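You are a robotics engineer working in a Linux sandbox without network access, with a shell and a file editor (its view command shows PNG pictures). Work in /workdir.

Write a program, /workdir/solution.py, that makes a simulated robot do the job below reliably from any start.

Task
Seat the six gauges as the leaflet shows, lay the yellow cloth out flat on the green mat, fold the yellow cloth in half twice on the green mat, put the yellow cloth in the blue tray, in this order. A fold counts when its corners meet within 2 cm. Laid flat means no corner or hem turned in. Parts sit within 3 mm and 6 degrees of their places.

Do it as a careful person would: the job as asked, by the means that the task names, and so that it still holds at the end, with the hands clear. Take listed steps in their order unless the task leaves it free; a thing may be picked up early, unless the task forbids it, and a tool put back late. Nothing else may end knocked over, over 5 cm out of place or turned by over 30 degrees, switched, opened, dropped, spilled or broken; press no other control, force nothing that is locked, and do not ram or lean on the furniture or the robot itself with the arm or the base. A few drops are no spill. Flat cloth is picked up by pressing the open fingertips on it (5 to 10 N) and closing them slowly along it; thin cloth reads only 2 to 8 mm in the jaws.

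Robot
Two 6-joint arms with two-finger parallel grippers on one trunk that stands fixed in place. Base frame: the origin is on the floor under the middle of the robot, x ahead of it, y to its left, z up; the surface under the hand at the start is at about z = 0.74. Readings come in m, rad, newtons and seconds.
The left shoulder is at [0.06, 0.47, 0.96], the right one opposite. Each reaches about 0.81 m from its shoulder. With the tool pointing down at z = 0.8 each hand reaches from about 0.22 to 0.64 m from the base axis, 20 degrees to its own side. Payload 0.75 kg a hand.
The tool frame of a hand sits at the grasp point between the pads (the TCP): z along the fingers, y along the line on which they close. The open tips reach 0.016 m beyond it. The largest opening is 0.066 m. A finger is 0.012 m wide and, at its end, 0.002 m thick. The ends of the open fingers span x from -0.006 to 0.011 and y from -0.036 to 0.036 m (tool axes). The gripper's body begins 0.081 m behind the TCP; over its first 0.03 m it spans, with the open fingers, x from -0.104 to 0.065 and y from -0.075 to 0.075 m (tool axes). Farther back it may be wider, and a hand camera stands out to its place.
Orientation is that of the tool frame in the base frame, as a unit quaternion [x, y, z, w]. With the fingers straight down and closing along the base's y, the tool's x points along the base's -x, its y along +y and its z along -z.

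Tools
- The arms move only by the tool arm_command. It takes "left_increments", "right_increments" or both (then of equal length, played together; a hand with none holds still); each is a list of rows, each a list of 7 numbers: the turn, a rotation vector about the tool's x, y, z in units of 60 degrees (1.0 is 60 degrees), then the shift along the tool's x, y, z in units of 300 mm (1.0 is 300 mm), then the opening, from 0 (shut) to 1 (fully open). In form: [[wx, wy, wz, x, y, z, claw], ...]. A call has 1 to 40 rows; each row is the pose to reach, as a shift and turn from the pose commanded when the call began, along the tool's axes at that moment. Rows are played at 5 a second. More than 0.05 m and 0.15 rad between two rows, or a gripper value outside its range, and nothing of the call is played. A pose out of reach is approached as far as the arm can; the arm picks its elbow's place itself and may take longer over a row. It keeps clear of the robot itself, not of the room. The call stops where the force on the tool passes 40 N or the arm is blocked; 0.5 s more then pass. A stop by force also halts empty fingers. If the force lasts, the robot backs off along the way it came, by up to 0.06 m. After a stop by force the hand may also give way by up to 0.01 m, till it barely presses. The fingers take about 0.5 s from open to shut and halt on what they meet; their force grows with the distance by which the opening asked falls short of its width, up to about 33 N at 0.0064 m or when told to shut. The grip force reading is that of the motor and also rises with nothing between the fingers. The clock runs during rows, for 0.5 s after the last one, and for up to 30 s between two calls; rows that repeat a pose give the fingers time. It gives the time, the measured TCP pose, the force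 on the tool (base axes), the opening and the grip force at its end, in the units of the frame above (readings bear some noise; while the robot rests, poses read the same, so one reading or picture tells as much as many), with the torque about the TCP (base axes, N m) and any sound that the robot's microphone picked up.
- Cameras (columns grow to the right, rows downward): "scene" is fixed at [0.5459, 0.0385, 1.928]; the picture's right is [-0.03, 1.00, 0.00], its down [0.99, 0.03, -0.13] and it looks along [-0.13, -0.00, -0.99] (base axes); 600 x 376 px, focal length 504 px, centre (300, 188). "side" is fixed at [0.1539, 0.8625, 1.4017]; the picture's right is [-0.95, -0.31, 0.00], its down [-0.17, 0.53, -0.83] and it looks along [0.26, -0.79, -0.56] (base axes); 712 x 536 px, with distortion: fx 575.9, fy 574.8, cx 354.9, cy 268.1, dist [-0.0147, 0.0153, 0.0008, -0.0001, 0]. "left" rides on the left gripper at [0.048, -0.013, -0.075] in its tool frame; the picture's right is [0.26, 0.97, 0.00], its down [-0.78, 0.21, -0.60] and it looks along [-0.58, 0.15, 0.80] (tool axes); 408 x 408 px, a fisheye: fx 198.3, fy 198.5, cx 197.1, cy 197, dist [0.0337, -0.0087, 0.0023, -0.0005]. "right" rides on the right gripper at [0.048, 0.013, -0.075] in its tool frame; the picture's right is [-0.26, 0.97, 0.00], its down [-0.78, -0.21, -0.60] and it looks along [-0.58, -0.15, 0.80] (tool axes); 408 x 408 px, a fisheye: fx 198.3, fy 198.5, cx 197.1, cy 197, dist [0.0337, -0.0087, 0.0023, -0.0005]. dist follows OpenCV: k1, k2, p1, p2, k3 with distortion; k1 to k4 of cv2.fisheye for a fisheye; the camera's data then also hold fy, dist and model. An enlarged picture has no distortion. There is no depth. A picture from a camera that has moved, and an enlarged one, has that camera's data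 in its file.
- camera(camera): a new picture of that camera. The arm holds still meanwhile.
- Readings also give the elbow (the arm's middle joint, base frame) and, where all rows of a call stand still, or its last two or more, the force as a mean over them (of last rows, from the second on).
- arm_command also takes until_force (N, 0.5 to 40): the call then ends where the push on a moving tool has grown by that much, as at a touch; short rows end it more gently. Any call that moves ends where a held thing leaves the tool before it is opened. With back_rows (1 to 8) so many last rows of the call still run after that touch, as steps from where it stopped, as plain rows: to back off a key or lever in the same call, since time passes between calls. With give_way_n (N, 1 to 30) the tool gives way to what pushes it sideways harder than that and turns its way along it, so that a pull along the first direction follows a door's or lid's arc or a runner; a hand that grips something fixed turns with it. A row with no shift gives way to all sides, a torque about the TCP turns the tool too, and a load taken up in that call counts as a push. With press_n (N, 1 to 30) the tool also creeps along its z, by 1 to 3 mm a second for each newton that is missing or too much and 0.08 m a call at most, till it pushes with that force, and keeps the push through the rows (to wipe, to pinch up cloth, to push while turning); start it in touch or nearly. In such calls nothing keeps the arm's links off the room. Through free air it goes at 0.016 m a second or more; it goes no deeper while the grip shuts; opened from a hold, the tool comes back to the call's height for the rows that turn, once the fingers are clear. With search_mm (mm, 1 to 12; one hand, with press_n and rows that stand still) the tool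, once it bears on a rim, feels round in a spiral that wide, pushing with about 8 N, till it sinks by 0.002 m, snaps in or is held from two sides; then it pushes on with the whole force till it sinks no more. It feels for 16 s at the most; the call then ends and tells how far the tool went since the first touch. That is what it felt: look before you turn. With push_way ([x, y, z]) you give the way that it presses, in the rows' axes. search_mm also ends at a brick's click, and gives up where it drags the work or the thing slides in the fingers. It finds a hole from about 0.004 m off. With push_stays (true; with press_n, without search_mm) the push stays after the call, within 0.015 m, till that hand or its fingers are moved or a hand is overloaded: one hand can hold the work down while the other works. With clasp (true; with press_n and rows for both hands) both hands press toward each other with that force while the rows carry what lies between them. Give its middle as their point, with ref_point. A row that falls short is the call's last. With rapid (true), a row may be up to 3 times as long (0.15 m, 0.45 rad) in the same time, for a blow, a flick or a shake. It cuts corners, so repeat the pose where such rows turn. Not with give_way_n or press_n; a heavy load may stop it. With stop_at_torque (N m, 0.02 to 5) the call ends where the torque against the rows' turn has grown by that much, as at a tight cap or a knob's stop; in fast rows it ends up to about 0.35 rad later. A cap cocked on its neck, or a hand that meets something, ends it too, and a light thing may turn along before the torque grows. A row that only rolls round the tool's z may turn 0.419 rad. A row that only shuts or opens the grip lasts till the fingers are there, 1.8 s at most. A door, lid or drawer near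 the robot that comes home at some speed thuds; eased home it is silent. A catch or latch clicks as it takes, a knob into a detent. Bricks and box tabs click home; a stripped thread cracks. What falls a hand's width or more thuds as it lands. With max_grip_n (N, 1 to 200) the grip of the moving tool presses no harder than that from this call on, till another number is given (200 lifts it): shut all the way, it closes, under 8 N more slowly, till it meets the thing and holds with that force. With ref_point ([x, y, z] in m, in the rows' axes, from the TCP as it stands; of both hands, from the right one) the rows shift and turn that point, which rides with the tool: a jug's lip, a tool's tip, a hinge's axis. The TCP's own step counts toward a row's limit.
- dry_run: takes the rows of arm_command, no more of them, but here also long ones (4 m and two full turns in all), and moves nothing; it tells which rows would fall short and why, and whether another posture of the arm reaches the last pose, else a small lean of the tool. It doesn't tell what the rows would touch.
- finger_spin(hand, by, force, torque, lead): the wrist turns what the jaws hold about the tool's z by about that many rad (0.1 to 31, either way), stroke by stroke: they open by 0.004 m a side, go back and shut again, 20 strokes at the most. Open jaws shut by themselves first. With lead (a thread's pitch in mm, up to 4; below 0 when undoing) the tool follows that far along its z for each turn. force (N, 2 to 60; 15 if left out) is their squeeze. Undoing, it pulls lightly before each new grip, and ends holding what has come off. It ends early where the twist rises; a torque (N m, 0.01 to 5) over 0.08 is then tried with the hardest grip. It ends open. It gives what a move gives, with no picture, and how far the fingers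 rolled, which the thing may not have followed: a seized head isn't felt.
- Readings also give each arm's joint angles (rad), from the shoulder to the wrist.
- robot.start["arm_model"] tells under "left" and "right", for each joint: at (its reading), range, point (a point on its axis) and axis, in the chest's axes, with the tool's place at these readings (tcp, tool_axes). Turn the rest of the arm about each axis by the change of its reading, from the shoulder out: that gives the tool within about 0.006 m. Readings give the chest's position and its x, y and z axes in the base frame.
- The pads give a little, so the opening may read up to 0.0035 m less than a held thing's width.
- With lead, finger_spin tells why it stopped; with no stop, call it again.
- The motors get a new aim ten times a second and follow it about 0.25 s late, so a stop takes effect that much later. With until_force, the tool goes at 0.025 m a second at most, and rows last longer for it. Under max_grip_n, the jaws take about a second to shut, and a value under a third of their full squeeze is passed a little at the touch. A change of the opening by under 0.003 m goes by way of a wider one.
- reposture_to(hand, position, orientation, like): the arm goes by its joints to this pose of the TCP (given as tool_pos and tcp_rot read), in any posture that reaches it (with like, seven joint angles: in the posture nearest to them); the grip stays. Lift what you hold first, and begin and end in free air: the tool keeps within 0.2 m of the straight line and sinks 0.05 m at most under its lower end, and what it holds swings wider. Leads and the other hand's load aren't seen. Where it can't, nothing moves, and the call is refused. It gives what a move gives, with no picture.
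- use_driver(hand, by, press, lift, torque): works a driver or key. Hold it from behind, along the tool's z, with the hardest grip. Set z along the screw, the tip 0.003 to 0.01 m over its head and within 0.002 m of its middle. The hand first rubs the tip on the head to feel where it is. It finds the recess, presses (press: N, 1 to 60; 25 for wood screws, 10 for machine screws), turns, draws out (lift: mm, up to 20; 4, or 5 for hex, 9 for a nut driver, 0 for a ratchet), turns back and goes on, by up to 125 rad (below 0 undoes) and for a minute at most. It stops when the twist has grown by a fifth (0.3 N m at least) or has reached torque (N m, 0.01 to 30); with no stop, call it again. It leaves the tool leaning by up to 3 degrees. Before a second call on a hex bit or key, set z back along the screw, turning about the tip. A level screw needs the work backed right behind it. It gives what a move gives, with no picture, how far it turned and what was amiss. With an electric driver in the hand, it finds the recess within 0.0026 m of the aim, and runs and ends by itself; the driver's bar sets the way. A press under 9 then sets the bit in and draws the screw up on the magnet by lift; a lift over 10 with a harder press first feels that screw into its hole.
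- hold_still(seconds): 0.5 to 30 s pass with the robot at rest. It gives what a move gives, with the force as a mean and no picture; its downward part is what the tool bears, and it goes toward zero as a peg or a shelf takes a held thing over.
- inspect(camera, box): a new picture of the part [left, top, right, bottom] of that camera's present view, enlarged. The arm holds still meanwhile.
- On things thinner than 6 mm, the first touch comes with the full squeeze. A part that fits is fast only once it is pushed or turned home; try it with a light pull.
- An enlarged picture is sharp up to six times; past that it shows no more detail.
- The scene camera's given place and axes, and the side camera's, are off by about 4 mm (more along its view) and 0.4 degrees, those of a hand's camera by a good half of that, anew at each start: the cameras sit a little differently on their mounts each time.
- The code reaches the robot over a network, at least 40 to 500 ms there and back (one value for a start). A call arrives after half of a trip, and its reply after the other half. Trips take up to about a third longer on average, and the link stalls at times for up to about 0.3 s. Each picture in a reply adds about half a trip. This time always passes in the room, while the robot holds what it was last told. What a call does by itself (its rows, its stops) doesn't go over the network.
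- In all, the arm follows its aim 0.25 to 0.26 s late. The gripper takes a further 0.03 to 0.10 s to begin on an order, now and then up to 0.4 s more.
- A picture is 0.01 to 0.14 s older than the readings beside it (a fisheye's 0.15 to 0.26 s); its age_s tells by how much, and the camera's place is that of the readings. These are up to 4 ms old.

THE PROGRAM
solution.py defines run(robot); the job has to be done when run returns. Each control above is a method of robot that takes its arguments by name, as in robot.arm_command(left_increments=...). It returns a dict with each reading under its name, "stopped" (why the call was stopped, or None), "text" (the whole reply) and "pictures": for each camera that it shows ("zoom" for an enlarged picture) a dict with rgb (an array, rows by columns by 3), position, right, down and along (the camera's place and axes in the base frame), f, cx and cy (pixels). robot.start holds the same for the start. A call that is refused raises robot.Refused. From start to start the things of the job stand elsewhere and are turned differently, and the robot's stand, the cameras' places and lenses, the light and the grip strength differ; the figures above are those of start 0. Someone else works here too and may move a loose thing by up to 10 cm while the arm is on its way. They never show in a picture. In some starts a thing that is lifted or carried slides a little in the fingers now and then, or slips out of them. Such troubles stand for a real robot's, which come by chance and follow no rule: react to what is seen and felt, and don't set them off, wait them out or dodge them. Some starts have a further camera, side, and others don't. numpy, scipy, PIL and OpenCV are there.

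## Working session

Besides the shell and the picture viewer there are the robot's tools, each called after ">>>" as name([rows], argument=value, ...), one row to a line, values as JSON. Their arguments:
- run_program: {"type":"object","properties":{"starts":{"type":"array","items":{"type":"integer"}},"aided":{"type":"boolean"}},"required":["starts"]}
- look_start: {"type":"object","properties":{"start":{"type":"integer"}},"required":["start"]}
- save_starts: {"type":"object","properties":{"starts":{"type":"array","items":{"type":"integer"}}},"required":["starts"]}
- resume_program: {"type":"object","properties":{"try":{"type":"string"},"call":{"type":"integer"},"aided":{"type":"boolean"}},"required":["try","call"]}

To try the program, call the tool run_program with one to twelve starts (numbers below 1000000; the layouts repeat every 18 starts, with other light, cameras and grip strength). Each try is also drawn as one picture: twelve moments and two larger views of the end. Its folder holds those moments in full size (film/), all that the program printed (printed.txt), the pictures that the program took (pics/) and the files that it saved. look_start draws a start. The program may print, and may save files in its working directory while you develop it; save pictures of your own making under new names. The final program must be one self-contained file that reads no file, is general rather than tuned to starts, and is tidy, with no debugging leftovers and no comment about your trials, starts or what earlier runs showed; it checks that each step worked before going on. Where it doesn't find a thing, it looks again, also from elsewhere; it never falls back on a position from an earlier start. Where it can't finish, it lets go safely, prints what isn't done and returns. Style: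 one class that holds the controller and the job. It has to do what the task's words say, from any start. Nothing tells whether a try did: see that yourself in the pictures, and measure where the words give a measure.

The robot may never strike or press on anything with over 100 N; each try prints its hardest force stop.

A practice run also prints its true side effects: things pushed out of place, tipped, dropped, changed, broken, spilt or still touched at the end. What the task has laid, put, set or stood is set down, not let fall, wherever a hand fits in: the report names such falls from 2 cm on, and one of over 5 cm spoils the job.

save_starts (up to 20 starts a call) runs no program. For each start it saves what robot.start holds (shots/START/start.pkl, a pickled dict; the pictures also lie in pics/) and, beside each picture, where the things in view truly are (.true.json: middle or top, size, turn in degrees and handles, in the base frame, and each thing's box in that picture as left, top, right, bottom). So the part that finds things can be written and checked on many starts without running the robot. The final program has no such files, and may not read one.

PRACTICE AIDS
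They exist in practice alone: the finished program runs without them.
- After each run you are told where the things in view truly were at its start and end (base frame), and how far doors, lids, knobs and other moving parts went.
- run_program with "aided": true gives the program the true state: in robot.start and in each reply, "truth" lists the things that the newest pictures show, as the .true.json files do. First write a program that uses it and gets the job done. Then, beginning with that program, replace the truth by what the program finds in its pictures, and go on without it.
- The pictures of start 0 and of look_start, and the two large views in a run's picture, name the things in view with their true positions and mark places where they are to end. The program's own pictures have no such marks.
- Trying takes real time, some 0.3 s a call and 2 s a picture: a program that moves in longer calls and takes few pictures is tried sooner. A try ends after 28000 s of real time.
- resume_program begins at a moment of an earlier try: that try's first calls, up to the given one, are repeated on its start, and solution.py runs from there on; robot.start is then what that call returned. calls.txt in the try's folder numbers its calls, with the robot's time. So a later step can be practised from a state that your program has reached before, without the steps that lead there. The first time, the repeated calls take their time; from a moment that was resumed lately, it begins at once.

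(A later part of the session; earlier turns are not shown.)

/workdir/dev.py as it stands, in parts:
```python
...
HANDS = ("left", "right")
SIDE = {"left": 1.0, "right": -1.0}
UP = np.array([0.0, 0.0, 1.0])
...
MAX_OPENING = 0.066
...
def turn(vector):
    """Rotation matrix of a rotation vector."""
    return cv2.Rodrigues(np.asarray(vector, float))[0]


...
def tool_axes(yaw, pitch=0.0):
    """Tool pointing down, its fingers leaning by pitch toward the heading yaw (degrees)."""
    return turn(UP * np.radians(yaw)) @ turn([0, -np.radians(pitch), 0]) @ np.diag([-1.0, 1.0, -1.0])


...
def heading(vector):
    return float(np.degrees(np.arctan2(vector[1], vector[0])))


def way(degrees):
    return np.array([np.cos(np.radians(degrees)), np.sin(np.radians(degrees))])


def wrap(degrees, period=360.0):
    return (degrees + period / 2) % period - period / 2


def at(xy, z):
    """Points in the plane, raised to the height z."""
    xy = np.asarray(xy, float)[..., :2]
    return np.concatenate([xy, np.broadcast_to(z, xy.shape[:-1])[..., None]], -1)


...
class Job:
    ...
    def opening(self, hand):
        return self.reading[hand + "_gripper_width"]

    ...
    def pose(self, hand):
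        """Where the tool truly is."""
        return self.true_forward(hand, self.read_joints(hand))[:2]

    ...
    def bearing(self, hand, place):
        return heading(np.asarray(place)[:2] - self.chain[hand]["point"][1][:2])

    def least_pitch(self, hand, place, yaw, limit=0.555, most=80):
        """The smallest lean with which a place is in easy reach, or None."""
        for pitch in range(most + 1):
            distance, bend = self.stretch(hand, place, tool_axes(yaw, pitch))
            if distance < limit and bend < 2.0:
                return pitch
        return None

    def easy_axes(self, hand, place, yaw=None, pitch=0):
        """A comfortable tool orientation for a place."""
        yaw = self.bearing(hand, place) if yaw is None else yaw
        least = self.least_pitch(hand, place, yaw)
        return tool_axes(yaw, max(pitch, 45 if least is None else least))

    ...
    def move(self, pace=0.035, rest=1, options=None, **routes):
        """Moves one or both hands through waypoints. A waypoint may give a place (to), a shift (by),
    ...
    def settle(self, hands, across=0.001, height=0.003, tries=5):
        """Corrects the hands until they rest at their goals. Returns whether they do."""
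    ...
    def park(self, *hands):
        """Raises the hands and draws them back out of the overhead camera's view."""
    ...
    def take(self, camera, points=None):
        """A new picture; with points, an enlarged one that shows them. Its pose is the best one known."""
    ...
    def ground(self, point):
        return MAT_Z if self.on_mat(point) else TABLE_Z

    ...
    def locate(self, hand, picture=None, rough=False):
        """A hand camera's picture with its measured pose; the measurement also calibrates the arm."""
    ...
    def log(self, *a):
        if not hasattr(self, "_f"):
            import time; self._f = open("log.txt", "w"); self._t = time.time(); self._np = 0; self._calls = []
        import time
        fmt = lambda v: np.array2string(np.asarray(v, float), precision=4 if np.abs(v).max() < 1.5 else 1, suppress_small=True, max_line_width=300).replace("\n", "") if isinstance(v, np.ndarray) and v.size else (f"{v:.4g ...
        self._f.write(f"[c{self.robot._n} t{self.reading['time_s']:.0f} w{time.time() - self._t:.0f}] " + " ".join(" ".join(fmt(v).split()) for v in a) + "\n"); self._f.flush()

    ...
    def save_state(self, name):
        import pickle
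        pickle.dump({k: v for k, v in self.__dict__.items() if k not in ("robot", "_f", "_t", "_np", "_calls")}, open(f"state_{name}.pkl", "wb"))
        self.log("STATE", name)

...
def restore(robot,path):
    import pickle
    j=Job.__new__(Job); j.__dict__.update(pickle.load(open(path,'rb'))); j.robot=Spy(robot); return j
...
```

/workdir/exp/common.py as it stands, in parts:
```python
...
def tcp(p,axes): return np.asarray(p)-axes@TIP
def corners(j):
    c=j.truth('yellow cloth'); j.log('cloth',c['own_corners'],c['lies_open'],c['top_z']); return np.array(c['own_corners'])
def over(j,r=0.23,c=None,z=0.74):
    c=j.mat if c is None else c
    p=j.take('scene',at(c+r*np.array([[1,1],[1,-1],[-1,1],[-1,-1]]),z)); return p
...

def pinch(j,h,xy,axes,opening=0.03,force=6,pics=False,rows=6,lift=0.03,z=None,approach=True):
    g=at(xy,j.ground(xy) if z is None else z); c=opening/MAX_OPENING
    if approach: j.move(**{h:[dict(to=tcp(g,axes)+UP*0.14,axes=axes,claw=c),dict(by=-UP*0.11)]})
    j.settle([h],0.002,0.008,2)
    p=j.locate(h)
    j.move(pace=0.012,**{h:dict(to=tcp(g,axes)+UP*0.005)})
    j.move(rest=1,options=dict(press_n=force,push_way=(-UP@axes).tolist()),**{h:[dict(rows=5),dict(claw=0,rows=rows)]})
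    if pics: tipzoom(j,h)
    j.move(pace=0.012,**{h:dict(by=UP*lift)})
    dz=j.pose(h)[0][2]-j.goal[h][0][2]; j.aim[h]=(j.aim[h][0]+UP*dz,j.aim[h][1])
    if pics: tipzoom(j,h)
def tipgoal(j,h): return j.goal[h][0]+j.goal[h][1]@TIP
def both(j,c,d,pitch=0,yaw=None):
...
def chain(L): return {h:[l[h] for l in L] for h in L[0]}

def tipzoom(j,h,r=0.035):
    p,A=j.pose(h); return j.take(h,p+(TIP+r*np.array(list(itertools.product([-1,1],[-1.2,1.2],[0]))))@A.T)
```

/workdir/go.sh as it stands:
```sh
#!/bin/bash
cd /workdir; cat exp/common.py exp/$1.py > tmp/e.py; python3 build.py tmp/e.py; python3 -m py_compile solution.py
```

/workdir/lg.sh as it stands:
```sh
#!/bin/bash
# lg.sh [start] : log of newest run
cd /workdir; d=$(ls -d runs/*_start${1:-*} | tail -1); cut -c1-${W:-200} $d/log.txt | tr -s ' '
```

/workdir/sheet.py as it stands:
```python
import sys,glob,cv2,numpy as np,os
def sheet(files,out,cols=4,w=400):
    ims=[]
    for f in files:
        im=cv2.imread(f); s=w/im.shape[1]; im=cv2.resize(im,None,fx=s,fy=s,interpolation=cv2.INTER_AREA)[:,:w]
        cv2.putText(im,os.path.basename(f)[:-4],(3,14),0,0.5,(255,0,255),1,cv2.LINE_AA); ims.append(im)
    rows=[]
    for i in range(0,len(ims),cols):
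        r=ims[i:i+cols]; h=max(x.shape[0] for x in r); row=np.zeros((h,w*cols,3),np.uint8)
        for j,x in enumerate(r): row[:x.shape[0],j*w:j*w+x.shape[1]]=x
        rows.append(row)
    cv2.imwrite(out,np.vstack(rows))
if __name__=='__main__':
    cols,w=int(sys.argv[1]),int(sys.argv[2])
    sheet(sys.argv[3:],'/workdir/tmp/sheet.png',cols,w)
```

```bash
cd /workdir && W=200 ./lg.sh | grep -v locate; python3 sheet.py 4 400 $(ls $(ls -d runs/* | tail -1)/pics/*zoom.png | tail -8)
```

```text
[c0 t116 w0] go
[c1 t116 w1] cloth [[0.586, 0.051, 0.744], [0.308, 0.085, 0.744], [0.275, -0.14, 0.793], [0.511, -0.205, 0.749]] 0.85 0.793
[c2 t121 w3] mv 19 l:[0.56,0.039,0.787] e[1.6,-0.7,-0.1] F[3,-3,4] w25.6 g0.0
[c4 t123 w5] mv 4 l:[0.56,0.038,0.764] e[1.7,-2.3,2.0] F[-12,11,7] w25.6 g0.1
[c5 t132 w19] mv 12 l:[0.565,0.034,0.764] e[7.2,-5.8,1.7] F[-12,11,12] w0.0 g1.4 {'press_n': 6, 'push_way': [0.5591929034707469, 0.0, 0.8290375725550416]}
[c7 t134 w23] mv 4 l:[0.557,0.04,0.777] e[-0.5,-0.4,-15.2] F[9,-8,-9] w0.0 g0.0
[c9 t138 w26] mv 16 r:[0.484,-0.191,0.793] e[-2.5,-1.6,4.7] F[5,3,6] w26.6 g0.0
[c10 t139 w27] mv 2 r:[0.485,-0.19,0.791] e[-1.8,-0.2,2.7] F[-15,-7,5] w26.6 g0.1
[c12 t142 w30] mv 4 r:[0.487,-0.191,0.763] e[0.3,-0.9,-0.2] F[-6,-4,8] w25.8 g0.1
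[c13 t150 w43] mv 12 r:[0.487,-0.186,0.763] e[-0.1,3.5,-0.1] F[-13,-6,13] w2.5 g13.7 {'press_n': 6, 'push_way': [0.42261826174069944, 0.0, 0.9063077870366499]}
[c15 t152 w48] mv 4 r:[0.486,-0.19,0.785] e[-0.3,0.2,-8.8] F[5,4,-11] w2.4 g14.0
[c16 t152 w50] cloth [[0.585, 0.047, 0.744], [0.308, 0.091, 0.744], [0.254, -0.145, 0.778], [0.504, -0.188, 0.754]] 0.86 0.778
[c17 t157 w61] mv 20 l:[0.361,0.095,1.078] e[0.1,0.4,4.5] F[3,-3,-5] w0.0 g0.1 r:[0.363,-0.153,1.075] e[2.9,3.1,1.4] F[2,0,-10] w2.4 g13.6
[c18 t159 w64] mv 2 l:[0.361,0.1,1.078] e[0.8,0.0,4.3] F[6,-11,1] w0.0 g0.0 r:[0.363,-0.158,1.077] e[2.6,3.2,3.3] F[10,15,6] w2.4 g13.8
[c19 t160 w67] mv 2 l:[0.361,0.105,1.078] e[0.3,0.5,4.4] F[7,-14,6] w0.0 g0.0 r:[0.364,-0.163,1.077] e[3.2,2.8,3.6] F[9,14,6] w2.4 g13.3
[c20 t161 w70] mv 2 l:[0.36,0.11,1.078] e[-0.4,0.3,4.5] F[8,-14,4] w0.0 g0.0 r:[0.363,-0.168,1.076] e[2.9,3.0,2.5] F[10,14,6] w2.4 g13.6
[c21 t162 w72] mv 2 l:[0.36,0.115,1.078] e[-0.0,0.0,4.6] F[8,-14,5] w0.0 g0.1 r:[0.362,-0.173,1.077] e[1.9,3.8,3.4] F[9,14,6] w2.4 g13.3
[c21 t162 w72] d 0.2763
[c22 t162 w74] cloth [[0.433, -0.127, 0.809], [0.343, -0.021, 0.744], [0.335, -0.253, 0.828], [0.383, -0.16, 1.044]] 0.2 1.068
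[c22 t162 w74] STATE up2
[c23 t165 w79] mv 7 l:[0.291,0.113,1.059] e[0.5,-0.4,5.2] F[8,-11,2] w0.0 g0.1 r:[0.292,-0.171,1.058] e[1.7,4.0,4.1] F[9,13,4] w2.4 g13.5
[c24 t171 w94] mv 25 l:[0.593,0.109,0.772] e[0.7,-2.6,1.9] F[-18,12,4] w0.0 g0.1 r:[0.59,-0.174,0.768] e[-2.3,-1.3,-1.9] F[-20,-10,5] w2.4 g13.7
[c25 t171 w95] cloth [[0.368, -0.171, 0.754], [0.351, -0.025, 0.744], [0.375, -0.268, 0.741], [0.582, -0.164, 0.744]] 0.42 0.794
[c26 t172 w98] mv 2 l:[0.593,0.109,0.772] e[1.1,-2.6,1.7] F[-18,11,5] w33.0 g0.2 r:[0.591,-0.175,0.768] e[-1.8,-1.7,-1.6] F[-15,-6,5] w33.4 g0.0
[c27 t174 w100] mv 4 l:[0.593,0.109,0.831] e[0.8,-2.1,1.1] F[0,-1,-8] w33.0 g0.1 r:[0.592,-0.173,0.824] e[0.0,-0.5,-6.1] F[-2,-1,-10] w33.4 g0.1
[c29 t178 w103] mv 15 l:[0.152,0.219,1.06] e[2.5,-0.6,0.4] F[4,-12,4] w33.0 g0.0 r:[0.153,-0.213,1.063] e[3.1,7.0,3.2] F[5,10,2] w33.4 g0.0
[c30 t178 w103] cloth [[0.368, -0.171, 0.754], [0.351, -0.025, 0.744], [0.373, -0.267, 0.741], [0.584, -0.165, 0.744]] 0.43 0.792
[c30 t178 w103] STATE lay2
```

View /workdir/tmp/sheet.png

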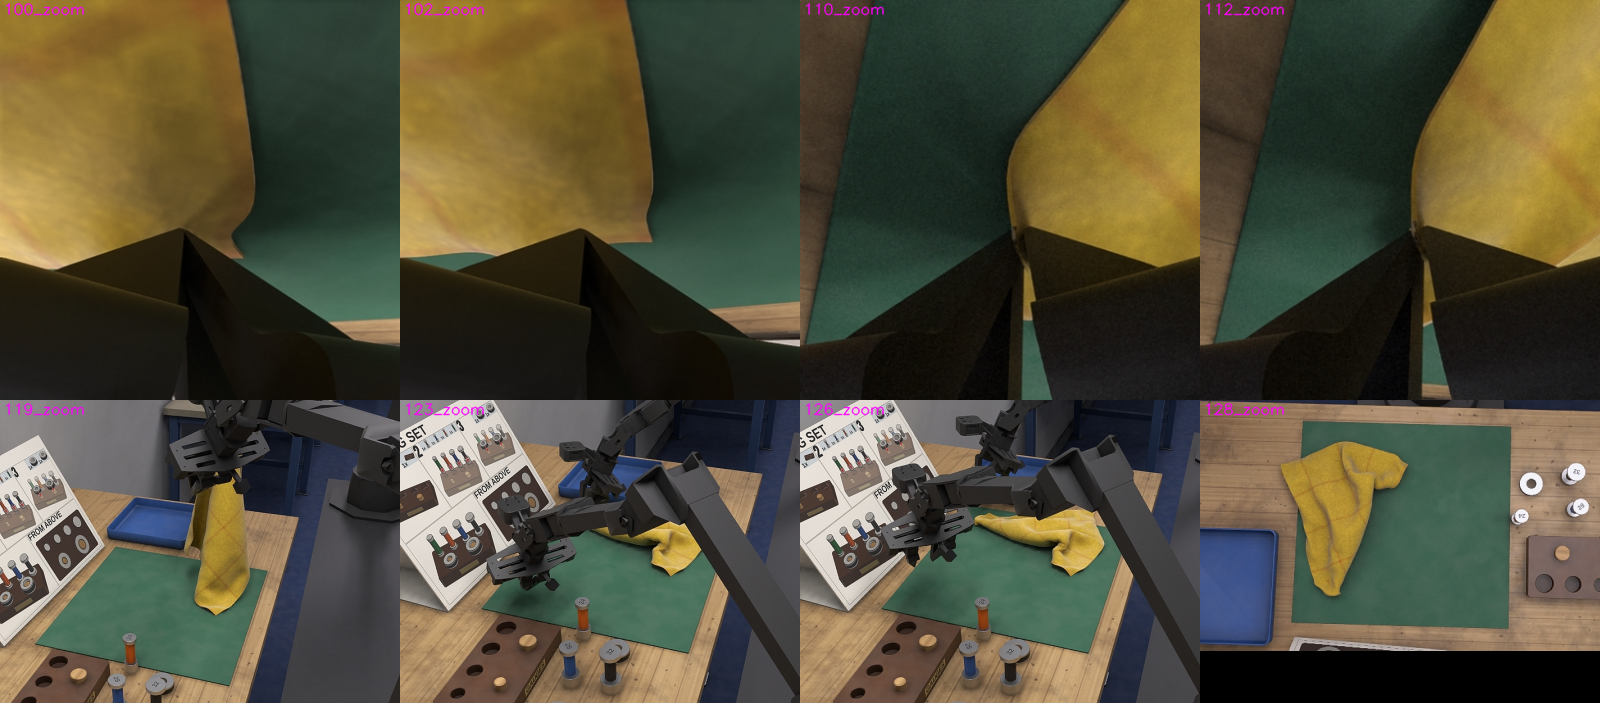

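```bash
cd /workdir && cat > exp/e8.py <<'E'
def run(robot):
    j=restore(robot,'/workdir/runs/013_start0/state_lay1.pkl'); m=j.mat; j.log('go'); h='left'
    P=[[0.37,0.03],[0.42,0.02],[0.47,0.01],[0.51,0.0]]
    first=True
    for i,(p,pitch,op,f,rows) in enumerate([(0,5,.03,6,3),(0,5,.02,6,2),(1,20,.03,6,3),(1,20,.03,6,1),(1,20,.02,6,2),(2,35,.03,6,3),(2,35,.03,6,1),(2,35,.03,10,3),(2,35,.04,6,4),(2,35,.02,6,2),(3,45,.03,6,3),(3,45,.04,8,4),(3,45,.03,3,3),(3,45,.03,10,1)]):
        xy=np.array(P[p]); A=tool_axes(-45,pitch)
        if not first: j.move(left=dict(to=tcp(at(xy,0.773),A),axes=A,claw=op/MAX_OPENING))
        pinch(j,h,xy,A,opening=op,force=f,rows=rows,approach=first); first=False
        j.log('RES',i,pitch,op,f,rows,'w',j.opening(h),j.reading[h+'_finger_force']); tipzoom(j,h)
        j.move(left=[dict(to=tcp(at(xy,0.748),A)),dict(claw=0.55),dict(by=UP*0.03)])
E
./go.sh e8
```

```text
(no output)
```

>>> resume_program(try="013_start0", call=68)

```text
start 0: the program ran to its end; ended at 335 s after 109 calls; force stops 0; side effects: none; picture: runs/016_start0/film.png
truly, at the start (base frame, m): green plug gauge middle [0.396, 0.455, 0.778], turned 117.0 degrees; orange plug gauge middle [0.449, 0.182, 0.778], turned -88.0 degrees; blue plug gauge middle [0.429, 0.287, 0.778], turned 132.0 degrees; black plug gauge middle [0.367, 0.279, 0.778], turned -102.0 degrees; small ring gauge middle [0.382, 0.208, 0.748], turned -111.0 degrees; large ring gauge middle [0.416, 0.368, 0.75], turned -20.0 degrees; yellow cloth middle [0.371, -0.418, 0.763], its own corners [[0.286, -0.414, 0.754], [0.326, -0.487, 0.742], [0.335, -0.472, 0.775], [0.435, -0.321, 0.741]], 20% lying open; green mat top [0.461, -0.03, 0.743], turned 90.0 degrees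; cloth tray top [0.586, -0.365, 0.744], turned -90.0 degrees; gauge stand middle [0.536, 0.305, 0.762], turned -90.0 degrees
truly, at the end (base frame, m): green plug gauge middle [0.396, 0.455, 0.778], turned 117.0 degrees; orange plug gauge middle [0.449, 0.182, 0.778], turned -88.0 degrees; blue plug gauge middle [0.429, 0.287, 0.778], turned 132.0 degrees; black plug gauge middle [0.367, 0.279, 0.778], turned -102.0 degrees; small ring gauge middle [0.382, 0.208, 0.748], turned -111.0 degrees; large ring gauge middle [0.416, 0.368, 0.75], turned -20.0 degrees; yellow cloth middle [0.427, -0.034, 0.75], its own corners [[0.563, -0.005, 0.744], [0.322, 0.099, 0.744], [0.294, -0.118, 0.782], [0.531, -0.172, 0.746]], 65% lying open; green mat top [0.461, -0.03, 0.743], turned 90.0 degrees; cloth tray top [0.586, -0.365, 0.744], turned -90.0 degrees; leaflet middle [0.784, -0.018, 0.873], turned -93.0 degrees; gauge stand middle [0.536, 0.305, 0.762], turned -90.0 degrees; blue tray middle [0.586, -0.365, 0.755], turned -90.0 degrees
```

```bash
cd /workdir && W=120 ./lg.sh | grep -E "RES|press"; python3 sheet.py 7 220 $(ls $(ls -d runs/* | tail -1)/pics/*zoom.png | tail -14)
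```

```text
[c4 t130 w17] mv 9 l:[0.371,0.028,0.761] e[0.2,-1.3,-2.8] F[-5,7,11] w0.0 g1.2 {'press_n': 6, 'push_way': [0.08715574274
[c5 t132 w19] RES 0 5 0.03 6 3 w 0 0
[c13 t143 w30] mv 8 l:[0.37,0.028,0.761] e[-0.3,-2.0,-2.9] F[-2,6,11] w0.0 g25.3 {'press_n': 6, 'push_way': [0.087155742
[c14 t144 w32] RES 1 5 0.02 6 2 w 0 26.1
[c21 t159 w49] mv 9 l:[0.423,0.018,0.762] e[5.4,-4.3,-1.4] F[-9,10,11] w1.6 g1.2 {'press_n': 6, 'push_way': [0.342020143
[c22 t161 w52] RES 2 20 0.03 6 3 w 0 26.1
[c30 t173 w65] mv 7 l:[0.415,0.02,0.763] e[-2.2,-2.3,-0.7] F[-9,13,11] w0.0 g25.6 {'press_n': 6, 'push_way': [0.34202014
[c31 t175 w67] RES 3 20 0.03 6 1 w 0 25.7
[c38 t189 w85] mv 8 l:[0.418,0.022,0.763] e[0.7,-0.9,-1.1] F[-7,7,11] w1.3 g1.7 {'press_n': 6, 'push_way': [0.3420201433
[c39 t191 w88] RES 4 20 0.02 6 2 w 0.0008 0.1
[c45 t205 w107] mv 9 l:[0.469,0.012,0.763] e[3.9,-3.3,0.9] F[-8,11,11] w0.0 g0.8 {'press_n': 6, 'push_way': [0.573576436
[c46 t207 w110] RES 5 35 0.03 6 3 w 0 0
[c52 t219 w128] mv 7 l:[0.468,0.012,0.763] e[3.4,-3.7,0.8] F[-5,7,13] w0.0 g0.9 {'press_n': 6, 'push_way': [0.5735764363
[c53 t221 w130] RES 6 35 0.03 6 1 w 0 0.1
[c59 t235 w148] mv 9 l:[0.471,0.011,0.762] e[6.3,-4.5,0.2] F[-9,11,13] w0.0 g12.7 {'press_n': 10, 'push_way': [0.5735764
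[c60 t236 w150] RES 7 35 0.03 10 3 w 0 12.7
[c67 t246 w165] mv 10 l:[0.468,0.01,0.763] e[3.6,-5.5,0.7] F[-11,16,13] w6.6 g21.3 {'press_n': 6, 'push_way': [0.5735764
[c68 t248 w168] RES 8 35 0.04 6 4 w 0.0019 33.4
[c75 t262 w191] mv 8 l:[0.469,0.012,0.763] e[4.8,-3.4,0.6] F[-7,8,11] w2.7 g6.0 {'press_n': 6, 'push_way': [0.5735764363
[c76 t264 w195] RES 9 35 0.02 6 2 w 0.0027 6.3
[c82 t278 w224] mv 9 l:[0.509,0.003,0.763] e[5.7,-3.8,2.3] F[-6,8,13] w2.9 g10.1 {'press_n': 6, 'push_way': [0.707106781
[c83 t279 w227] RES 10 45 0.03 6 3 w 0.0022 8.4
[c89 t298 w261] mv 10 l:[0.512,0.004,0.764] e[9.4,-3.5,3.0] F[-6,10,16] w4.2 g10.4 {'press_n': 8, 'push_way': [0.7071067
[c90 t300 w265] RES 11 45 0.04 8 4 w 0.0022 3.5
[c97 t314 w285] mv 9 l:[0.506,-0.002,0.764] e[3.1,-8.5,3.0] F[-5,9,14] w2.1 g17.1 {'press_n': 3, 'push_way': [0.70710678
[c98 t316 w289] RES 12 45 0.03 3 3 w 0.0021 17
[c106 t331 w321] mv 7 l:[0.511,0.002,0.763] e[8.0,-4.9,2.7] F[-5,9,16] w3.7 g9.0 {'press_n': 10, 'push_way': [0.70710678
[c107 t333 w325] RES 13 45 0.03 10 1 w 0.0025 4.8
```

View /workdir/tmp/sheet.png

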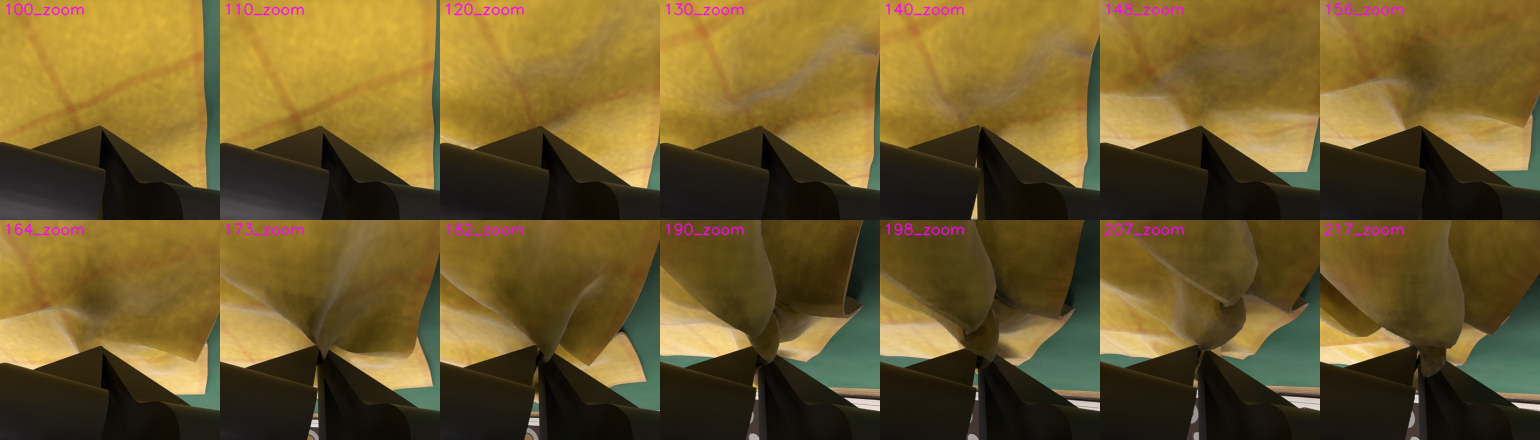

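```bash
cd /workdir && python3 - <<'E'
s=open('/workdir/exp/common.py').read()
a=s.index('def pinch'); b=s.index('def tipgoal')
s=s[:a]+'''def touch(j,h,force,rows=5):
    j.move(rest=0,options=dict(press_n=force,push_way=(-UP@j.goal[h][1]).tolist()),**{h:dict(rows=rows)})
def liftoff(j,h,lift=0.03):
    j.move(pace=0.012,**{h:dict(by=UP*lift)})
    dz=j.pose(h)[0][2]-j.goal[h][0][2]; j.aim[h]=(j.aim[h][0]+UP*dz,j.aim[h][1])
def pinch(j,h,xy,axes,opening=0.05,force=6,pics=False,rows=3,lift=0.03,z=None,approach=True):
    g=at(xy,j.ground(xy) if z is None else z); c=opening/MAX_OPENING
    if approach: j.move(**{h:[dict(to=tcp(g,axes)+UP*0.14,axes=axes,claw=c),dict(by=-UP*0.11)]})
    j.settle([h],0.002,0.008,2)
    if approach: j.locate(h)
    j.move(pace=0.012,**{h:dict(to=tcp(g,axes)+UP*0.005)})
    touch(j,h,force)
    if pics: tipzoom(j,h)
    j.move(rest=0,**{h:dict(claw=0,rows=rows)})
    liftoff(j,h,lift)
    if pics: tipzoom(j,h)
'''+s[b:]
s=s.replace("def tipzoom(j,h,r=0.035)","def tipzoom(j,h,r=0.045)")
open('/workdir/exp/common.py','w').write(s)
E
cat > exp/e8.py <<'E'
def run(robot):
    j=restore(robot,'/workdir/runs/013_start0/state_lay1.pkl'); m=j.mat; j.log('go'); h='left'
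    first=True
    for i,(xy,yaw,pitch,op,f,rows) in enumerate([([.37,.03],-45,5,.045,6,3),([.37,.02],-45,5,.06,6,3),([.43,.02],-45,20,.045,6,3),([.43,.065],-10,20,.045,6,3),([.50,.055],-10,35,.035,6,3),([.50,0.0],-45,35,.045,6,3),([.572,.042],-45,35,.045,6,3),([.559,.033],-45,35,.05,6,3)]):
        xy=np.array(xy); A=tool_axes(yaw,pitch)
        if not first: j.move(left=dict(to=tcp(at(xy,0.773),A),axes=A,claw=op/MAX_OPENING))
        pinch(j,h,xy,A,opening=op,force=f,rows=rows,approach=first,pics=True); first=False
        j.log('RES',i,pitch,op,f,rows,'w',j.opening(h),j.reading[h+'_finger_force'])
        j.move(pace=0.012,left=dict(to=tcp(at(xy,0.748),A))); touch(j,h,3); j.move(rest=0,left=dict(claw=op/MAX_OPENING+0.05,rows=2)); liftoff(j,h); tipzoom(j,h)
E
./go.sh e8
```

```text
(no output)
```

>>> resume_program(try="013_start0", call=68)

```text
start 0: the program ran to its end; ended at 271 s after 102 calls; force stops 0; side effects: none; picture: runs/017_start0/film.png
truly, at the start (base frame, m): green plug gauge middle [0.396, 0.455, 0.778], turned 117.0 degrees; orange plug gauge middle [0.449, 0.182, 0.778], turned -88.0 degrees; blue plug gauge middle [0.429, 0.287, 0.778], turned 132.0 degrees; black plug gauge middle [0.367, 0.279, 0.778], turned -102.0 degrees; small ring gauge middle [0.382, 0.208, 0.748], turned -111.0 degrees; large ring gauge middle [0.416, 0.368, 0.75], turned -20.0 degrees; yellow cloth middle [0.371, -0.418, 0.763], its own corners [[0.286, -0.414, 0.754], [0.326, -0.487, 0.742], [0.335, -0.472, 0.775], [0.435, -0.321, 0.741]], 20% lying open; green mat top [0.461, -0.03, 0.743], turned 90.0 degrees; cloth tray top [0.586, -0.365, 0.744], turned -90.0 degrees; gauge stand middle [0.536, 0.305, 0.762], turned -90.0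 degrees
truly, at the end (base frame, m): green plug gauge middle [0.396, 0.455, 0.778], turned 117.0 degrees; orange plug gauge middle [0.449, 0.182, 0.778], turned -88.0 degrees; blue plug gauge middle [0.429, 0.287, 0.778], turned 132.0 degrees; black plug gauge middle [0.367, 0.279, 0.778], turned -102.0 degrees; small ring gauge middle [0.382, 0.208, 0.748], turned -111.0 degrees; large ring gauge middle [0.416, 0.368, 0.75], turned -20.0 degrees; yellow cloth middle [0.413, -0.043, 0.748], its own corners [[0.564, 0.075, 0.748], [0.315, 0.088, 0.744], [0.234, -0.134, 0.747], [0.515, -0.203, 0.749]], 82% lying open; green mat top [0.461, -0.03, 0.743], turned 90.0 degrees; cloth tray top [0.586, -0.365, 0.744], turned -90.0 degrees; leaflet middle [0.784, -0.018, 0.873], turned -93.0 degrees; gauge stand middle [0.536, 0.305, 0.762], turned -90.0 degrees; blue tray middle [0.586, -0.365, 0.755], turned -90.0 degrees
```

```bash
cd /workdir && W=100 ./lg.sh | grep -E "RES|press" -A1 | grep -v "^--" | head -60; python3 sheet.py 6 250 $(ls $(ls -d runs/* | tail -1)/pics/*zoom.png | tail -24)
```

```text
[c4 t124 w6] mv 5 l:[0.372,0.03,0.761] e[1.4,0.3,-2.7] F[-9,14,14] w44.5 g0.1 {'press_n': 6, 'push_w
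[c6 t130 w15] mv 3 l:[0.369,0.025,0.762] e[-1.4,-4.6,-2.5] F[1,-4,12] w0.0 g17.8
[c8 t132 w18] RES 0 5 0.045 6 3 w 0 18.2
[c9 t134 w19] mv 4 l:[0.371,0.031,0.764] e[0.8,1.1,-0.5] F[-6,6,5] w0.0 g18.1
[c10 t136 w21] mv 5 l:[0.372,0.03,0.761] e[1.2,0.7,-2.7] F[-6,8,12] w0.0 g18.7 {'press_n': 3, 'push_
[c11 t138 w23] mv 2 l:[0.377,0.033,0.762] e[6.6,3.9,-2.5] F[4,-2,0] w48.3 g0.0
[c17 t146 w31] mv 5 l:[0.369,0.02,0.761] e[-1.7,-0.0,-2.9] F[4,-5,12] w59.4 g0.0 {'press_n': 6, 'pus
[c19 t148 w36] mv 3 l:[0.368,0.017,0.761] e[-2.7,-2.4,-2.7] F[9,-15,2] w22.1 g0.0 stopped in row 2 (
[c21 t150 w40] RES 1 5 0.06 6 3 w 0.0021 14.9
[c22 t152 w42] mv 4 l:[0.369,0.017,0.771] e[-1.8,-2.7,6.9] F[1,-5,7] w2.1 g14.5
[c23 t154 w45] mv 5 l:[0.368,0.017,0.771] e[-2.0,-2.7,6.4] F[2,-7,8] w2.1 g15.5 {'press_n': 3, 'push
[c24 t156 w49] mv 2 l:[0.367,0.017,0.77] e[-3.0,-3.0,6.0] F[-8,9,1] w63.1 g0.1
[c29 t163 w57] mv 5 l:[0.429,0.023,0.764] e[1.6,0.5,0.1] F[-7,9,13] w44.9 g0.0 {'press_n': 6, 'push_
[c31 t165 w62] mv 3 l:[0.426,0.018,0.764] e[-1.0,-4.3,0.0] F[1,-6,12] w2.2 g33.4
[c33 t167 w66] RES 2 20 0.045 6 3 w 0.0018 32.9
[c34 t169 w68] mv 4 l:[0.427,0.024,0.766] e[-0.1,1.1,2.1] F[3,-3,6] w1.8 g32.8
[c35 t170 w71] mv 5 l:[0.428,0.023,0.764] e[0.3,0.6,0.0] F[-2,2,10] w1.8 g33.2 {'press_n': 3, 'push_
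[c36 t172 w74] mv 2 l:[0.431,0.025,0.764] e[3.2,2.7,0.3] F[1,-1,0] w48.4 g0.0
[c41 t180 w82] mv 5 l:[0.426,0.065,0.763] e[-0.9,-0.2,-0.9] F[-8,9,16] w44.2 g0.0 {'press_n': 6, 'pu
[c43 t182 w86] mv 3 l:[0.426,0.059,0.766] e[-0.5,-6.6,2.8] F[-4,1,12] w1.6 g32.9
[c45 t184 w89] RES 3 20 0.045 6 3 w 0.0016 33
[c46 t186 w91] mv 4 l:[0.424,0.064,0.768] e[-2.2,-1.2,3.8] F[2,-2,8] w1.6 g32.9
[c47 t188 w94] mv 5 l:[0.424,0.064,0.767] e[-2.3,-1.3,3.6] F[-2,3,10] w1.6 g32.9 {'press_n': 3, 'pus
[c48 t189 w96] mv 2 l:[0.425,0.064,0.768] e[-1.7,-1.6,4.0] F[-2,4,0] w48.6 g0.0
[c54 t198 w104] mv 5 l:[0.496,0.054,0.763] e[3.8,-2.6,0.9] F[-12,14,12] w34.2 g0.0 {'press_n': 6, 'p
[c56 t200 w109] mv 3 l:[0.497,0.052,0.764] e[4.1,-4.7,1.5] F[-9,13,8] w1.3 g33.0
[c58 t202 w114] RES 4 35 0.035 6 3 w 0.0013 32.8
[c59 t204 w117] mv 4 l:[0.495,0.057,0.764] e[2.2,0.9,2.2] F[-9,13,6] w1.3 g32.7
[c60 t206 w121] mv 5 l:[0.497,0.056,0.764] e[4.2,-0.7,1.9] F[-12,15,9] w1.3 g33.1 {'press_n': 3, 'pu
[c61 t208 w125] mv 2 l:[0.497,0.056,0.764] e[4.2,-0.5,2.1] F[3,-5,-1] w38.2 g0.1
[c67 t217 w135] mv 5 l:[0.496,0.005,0.764] e[1.6,-0.1,1.9] F[-12,15,13] w45.1 g0.1 {'press_n': 6, 'p
[c69 t224 w148] mv 3 l:[0.496,0.002,0.764] e[1.0,-3.6,1.9] F[-4,5,8] w2.1 g33.2
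[c71 t226 w152] RES 5 35 0.045 6 3 w 0.0021 33.6
[c72 t228 w155] mv 4 l:[0.492,0.005,0.765] e[-2.7,-0.2,2.3] F[-11,12,6] w2.1 g33.4
[c73 t230 w159] mv 5 l:[0.493,0.004,0.764] e[-1.4,-1.5,2.0] F[-11,13,10] w1.9 g32.7 {'press_n': 3, '
[c74 t232 w163] mv 2 l:[0.492,0.003,0.764] e[-2.4,-2.4,2.0] F[-5,6,0] w47.7 g0.0
[c80 t240 w170] mv 5 l:[0.569,0.046,0.764] e[2.7,-1.8,2.0] F[-13,11,11] w44.9 g0.3 {'press_n': 6, 'p
[c82 t242 w174] mv 3 l:[0.567,0.041,0.765] e[0.3,-6.1,2.3] F[-14,10,10] w0.0 g24.6
[c84 t244 w176] RES 6 35 0.045 6 3 w 0 24.2
[c85 t246 w178] mv 4 l:[0.567,0.047,0.765] e[0.1,-0.1,2.9] F[-11,9,6] w0.0 g24.9
[c86 t247 w181] mv 5 l:[0.568,0.046,0.765] e[1.7,-1.3,2.4] F[-16,13,10] w0.0 g24.0 {'press_n': 3, 'p
[c87 t250 w185] mv 2 l:[0.57,0.048,0.765] e[3.4,0.5,2.6] F[4,-3,1] w47.9 g0.1
[c93 t258 w194] mv 5 l:[0.558,0.037,0.764] e[4.0,-1.3,2.0] F[-17,13,13] w49.9 g0.3 {'press_n': 6, 'p
[c95 t261 w198] mv 3 l:[0.557,0.033,0.765] e[2.9,-5.3,2.2] F[-11,7,8] w1.9 g29.4
[c97 t262 w202] RES 7 35 0.05 6 3 w 0.0018 29.2
[c98 t264 w206] mv 4 l:[0.557,0.04,0.765] e[3.4,1.7,3.1] F[-14,12,7] w1.8 g29.5
[c99 t266 w210] mv 5 l:[0.558,0.039,0.765] e[4.6,0.6,2.4] F[-15,13,9] w1.8 g30.0 {'press_n': 3, 'pus
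[c100 t269 w213] mv 2 l:[0.558,0.038,0.765] e[4.6,0.1,2.6] F[5,-4,0] w53.9 g0.0
```

View /workdir/tmp/sheet.png

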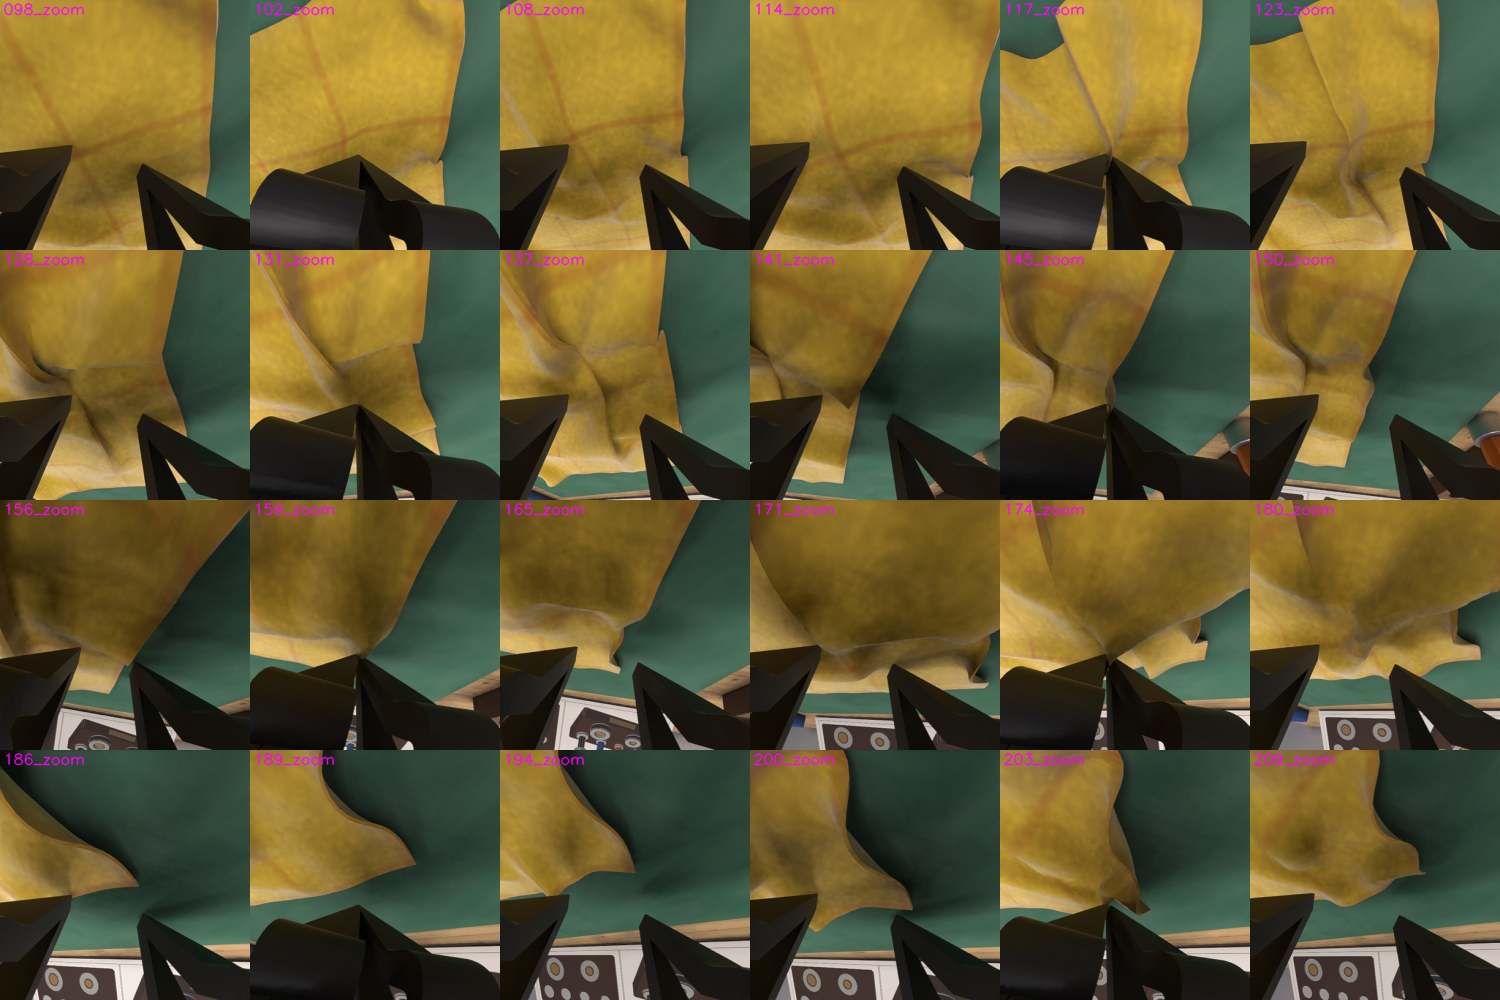

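```bash
cd /workdir && cat >> exp/common.py <<'E'
def lean_axes(j,h,p,yaw,least=0):
    b=j.bearing(h,p); n=j.least_pitch(h,np.asarray(p)+UP*0.012,b); n=45 if n is None else n
    return tool_axes(b,max(n,least))@turn([0,0,-np.radians(wrap(yaw-b))])
def pair(j,c,d,yaws,least=0):
    R={}
    for h in HANDS:
        p=np.asarray(c,float)+[0,SIDE[h]*d/2,0]; A=lean_axes(j,h,p,yaws[h],least); R[h]=dict(to=tcp(p,A),axes=A)
    return R
def tauten(j,c,d,yaws):
    def gap(): return sum(SIDE[h]*(j.goal[h][0]-j.pose(h)[0])[1] for h in HANDS)
    j.move(rest=1,**pair(j,c,d+0.008,yaws)); d+=0.008; e0=min(gap(),0.006)
    while d<0.33:
        d+=0.008; j.move(rest=1,**pair(j,c,d,yaws)); e=gap()-e0
        if e>0.009: return d-e-0.003
    return d
E
cat > exp/e9.py <<'E'
def run(robot):
    j=restore(robot,'/workdir/runs/013_start0/state_lay1.pkl'); m=j.mat; j.log('go')
    far=True
    plan=[(('S1',.05,.015),('S3',.05,.0)),(('S2',.06,.02),('S2',.06,.025)),(('S3',.05,.0),('S1',.05,.02)),(('S1',.05,.015),('S3',.05,0)),(('S1',.06,.025),('S1',.04,.01))]
    for n,styles in enumerate(plan):
        over(j); k=corners(j); c=k.mean(0); idx=np.argsort(k[:,0])[2:] if far else np.argsort(k[:,0])[:2]
        idx=idx[np.argsort(-k[idx,1])]; yaws={}; edge=heading(k[idx[0]]-k[idx[1]])-90
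        for h,i,(s,op,d) in zip(HANDS,idx,styles):
            for attempt in range(3):
                out=heading(k[i]-c); sx=1 if far else -1
                if s=='S1': p=k[i,:2]-d*way(out); yaw=out+90
                if s=='S2': p=k[i,:2]-d*way(out); yaw=out
                if s=='S3': yaw=out-45*SIDE[h]*sx; p=k[i,:2]-0.012*way(yaw)-(0.008+d)*way(yaw+90*SIDE[h]*sx)
                b=j.bearing(h,p); yaw=b+wrap(yaw-b,180)
                A=j.easy_axes(h,at(p,0.76),yaw)
                pinch(j,h,p,A,opening=op,force=6); tipzoom(j,h)
                j.log('RES',n,h,s,op,d,'yaw',yaw,'w',j.opening(h),j.reading[h+'_finger_force'])
                if j.opening(h)>0.0009: break
                j.move(**{h:dict(by=UP*0.1,claw=0.8)}); j.take(h); k=corners(j); d+=0.005
            else: return
            yaws[h]=yaw-edge
        sx=1 if far else -1; d=0.22
        c=at(m+[-0.04-sx*0.06,0],1.06)
        mid=(tipgoal(j,'left')+tipgoal(j,'right'))/2
        j.move(pace=0.025,**chain([pair(j,at((mid+c)/2,0.92),d,yaws),pair(j,c,d,yaws)]))
        d=tauten(j,c,d,yaws); j.log('d',d)
        X=lambda u,z: at(m+[-0.03+sx*u,0],z)
        j.move(pace=0.02,rest=3,**pair(j,X(-0.16,1.05),d,yaws))
        j.move(pace=0.02,rest=1,**chain([pair(j,X(u,z),d,yaws) for u,z in((-0.15,0.99),(-0.08,0.89),(0.03,0.79),(0.09,0.76),(0.135,0.752))]))
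        j.move(**{h:dict(claw=0.5) for h in HANDS}); j.move(**{h:dict(by=UP*0.06) for h in HANDS}); j.park(*HANDS); j.save_state(f'c{n}')
        far=not far
    over(j); corners(j)
E
./go.sh e9
```

```text
(no output)
```

>>> resume_program(try="013_start0", call=68, aided=true)

```text
start 0: the program ran to its end; ended at 387 s after 135 calls; force stops 0; side effects: none; picture: runs/018_start0/film.png
truly, at the start (base frame, m): green plug gauge middle [0.396, 0.455, 0.778], turned 117.0 degrees; orange plug gauge middle [0.449, 0.182, 0.778], turned -88.0 degrees; blue plug gauge middle [0.429, 0.287, 0.778], turned 132.0 degrees; black plug gauge middle [0.367, 0.279, 0.778], turned -102.0 degrees; small ring gauge middle [0.382, 0.208, 0.748], turned -111.0 degrees; large ring gauge middle [0.416, 0.368, 0.75], turned -20.0 degrees; yellow cloth middle [0.371, -0.418, 0.763], its own corners [[0.286, -0.414, 0.754], [0.326, -0.487, 0.742], [0.335, -0.472, 0.775], [0.435, -0.321, 0.741]], 20% lying open; green mat top [0.461, -0.03, 0.743], turned 90.0 degrees; cloth tray top [0.586, -0.365, 0.744], turned -90.0 degrees; gauge stand middle [0.536, 0.305, 0.762], turned -90.0 degrees
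truly, at the end (base frame, m): green plug gauge middle [0.396, 0.455, 0.778], turned 117.0 degrees; orange plug gauge middle [0.449, 0.182, 0.778], turned -88.0 degrees; blue plug gauge middle [0.429, 0.287, 0.778], turned 132.0 degrees; black plug gauge middle [0.367, 0.279, 0.778], turned -102.0 degrees; small ring gauge middle [0.382, 0.208, 0.748], turned -111.0 degrees; large ring gauge middle [0.416, 0.368, 0.75], turned -20.0 degrees; yellow cloth middle [0.449, -0.029, 0.745], its own corners [[0.592, 0.104, 0.744], [0.325, 0.101, 0.744], [0.298, -0.173, 0.751], [0.584, -0.169, 0.744]], 98% lying open; green mat top [0.461, -0.03, 0.743], turned 90.0 degrees; cloth tray top [0.586, -0.365, 0.744], turned -90.0 degrees
```

```bash
cd /workdir && W=150 ./lg.sh | grep -E "RES|cloth|STATE|\] d |stopped|reach"; python3 sheet.py 6 260 $(ls $(ls -d runs/* | tail -1)/pics/*zoom.png | awk -F/ '$4+0>89')
```

```text
[c1 t116 w1] cloth [[0.586, 0.051, 0.744], [0.308, 0.085, 0.744], [0.275, -0.14, 0.793], [0.511, -0.205, 0.749]] 0.85 0.793
[c8 t129 w15] RES 0 left S1 0.05 0.015 yaw -58.12 w 0.0019 32.5
[c15 t141 w37] RES 0 right S3 0.05 0 yaw -14.22 w 0.0024 21.4
[c21 t152 w58] d 0.246
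[c26 t168 w79] STATE c0
[c27 t168 w80] cloth [[0.583, 0.101, 0.744], [0.307, 0.08, 0.744], [0.307, -0.171, 0.745], [0.581, -0.166, 0.744]] 0.88 0.769
[c35 t186 w105] RES 1 left S2 0.06 0.02 yaw -40.87 w 0.0025 7.2
[c43 t198 w127] RES 1 right S2 0.06 0.025 yaw 43.83 w 0.0018 32.9
[c47 t206 w142] d 0.2257
[c52 t220 w167] STATE c1
[c53 t220 w168] cloth [[0.537, 0.094, 0.745], [0.3, 0.087, 0.744], [0.283, -0.155, 0.754], [0.571, -0.148, 0.744]] 0.81 0.771
[c60 t237 w196] RES 2 left S3 0.05 0 yaw 2.458 w 0.0029 33.1
[c69 t252 w226] RES 2 right S1 0.05 0.02 yaw 51.6 w 0.0016 25.2
[c72 t259 w238] d 0.2223
[c77 t275 w260] STATE c2
[c78 t275 w261] cloth [[0.582, 0.084, 0.744], [0.325, 0.114, 0.744], [0.311, -0.146, 0.753], [0.542, -0.138, 0.744]] 0.84 0.769
[c86 t288 w278] RES 3 left S1 0.05 0.015 yaw -139.7 w 0.0024 33.2
[c93 t299 w299] RES 3 right S3 0.05 0 yaw -1.017 w 0.0016 33.4
[c98 t308 w316] d 0.2375
[c103 t324 w342] STATE c3
[c104 t324 w343] cloth [[0.554, 0.142, 0.754], [0.292, 0.108, 0.744], [0.274, -0.154, 0.755], [0.566, -0.145, 0.744]] 0.98 0.76
[c112 t339 w360] RES 4 left S1 0.06 0.025 yaw -40.66 w 0.0083 32.9
[c119 t356 w390] RES 4 right S1 0.04 0.01 yaw 47.43 w 0.0019 33.7
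[c129 t370 w414] d 0.2764
[c134 t386 w433] STATE c4
[c135 t386 w434] cloth [[0.592, 0.104, 0.744], [0.325, 0.101, 0.744], [0.298, -0.173, 0.751], [0.584, -0.169, 0.744]] 0.98 0.758
```

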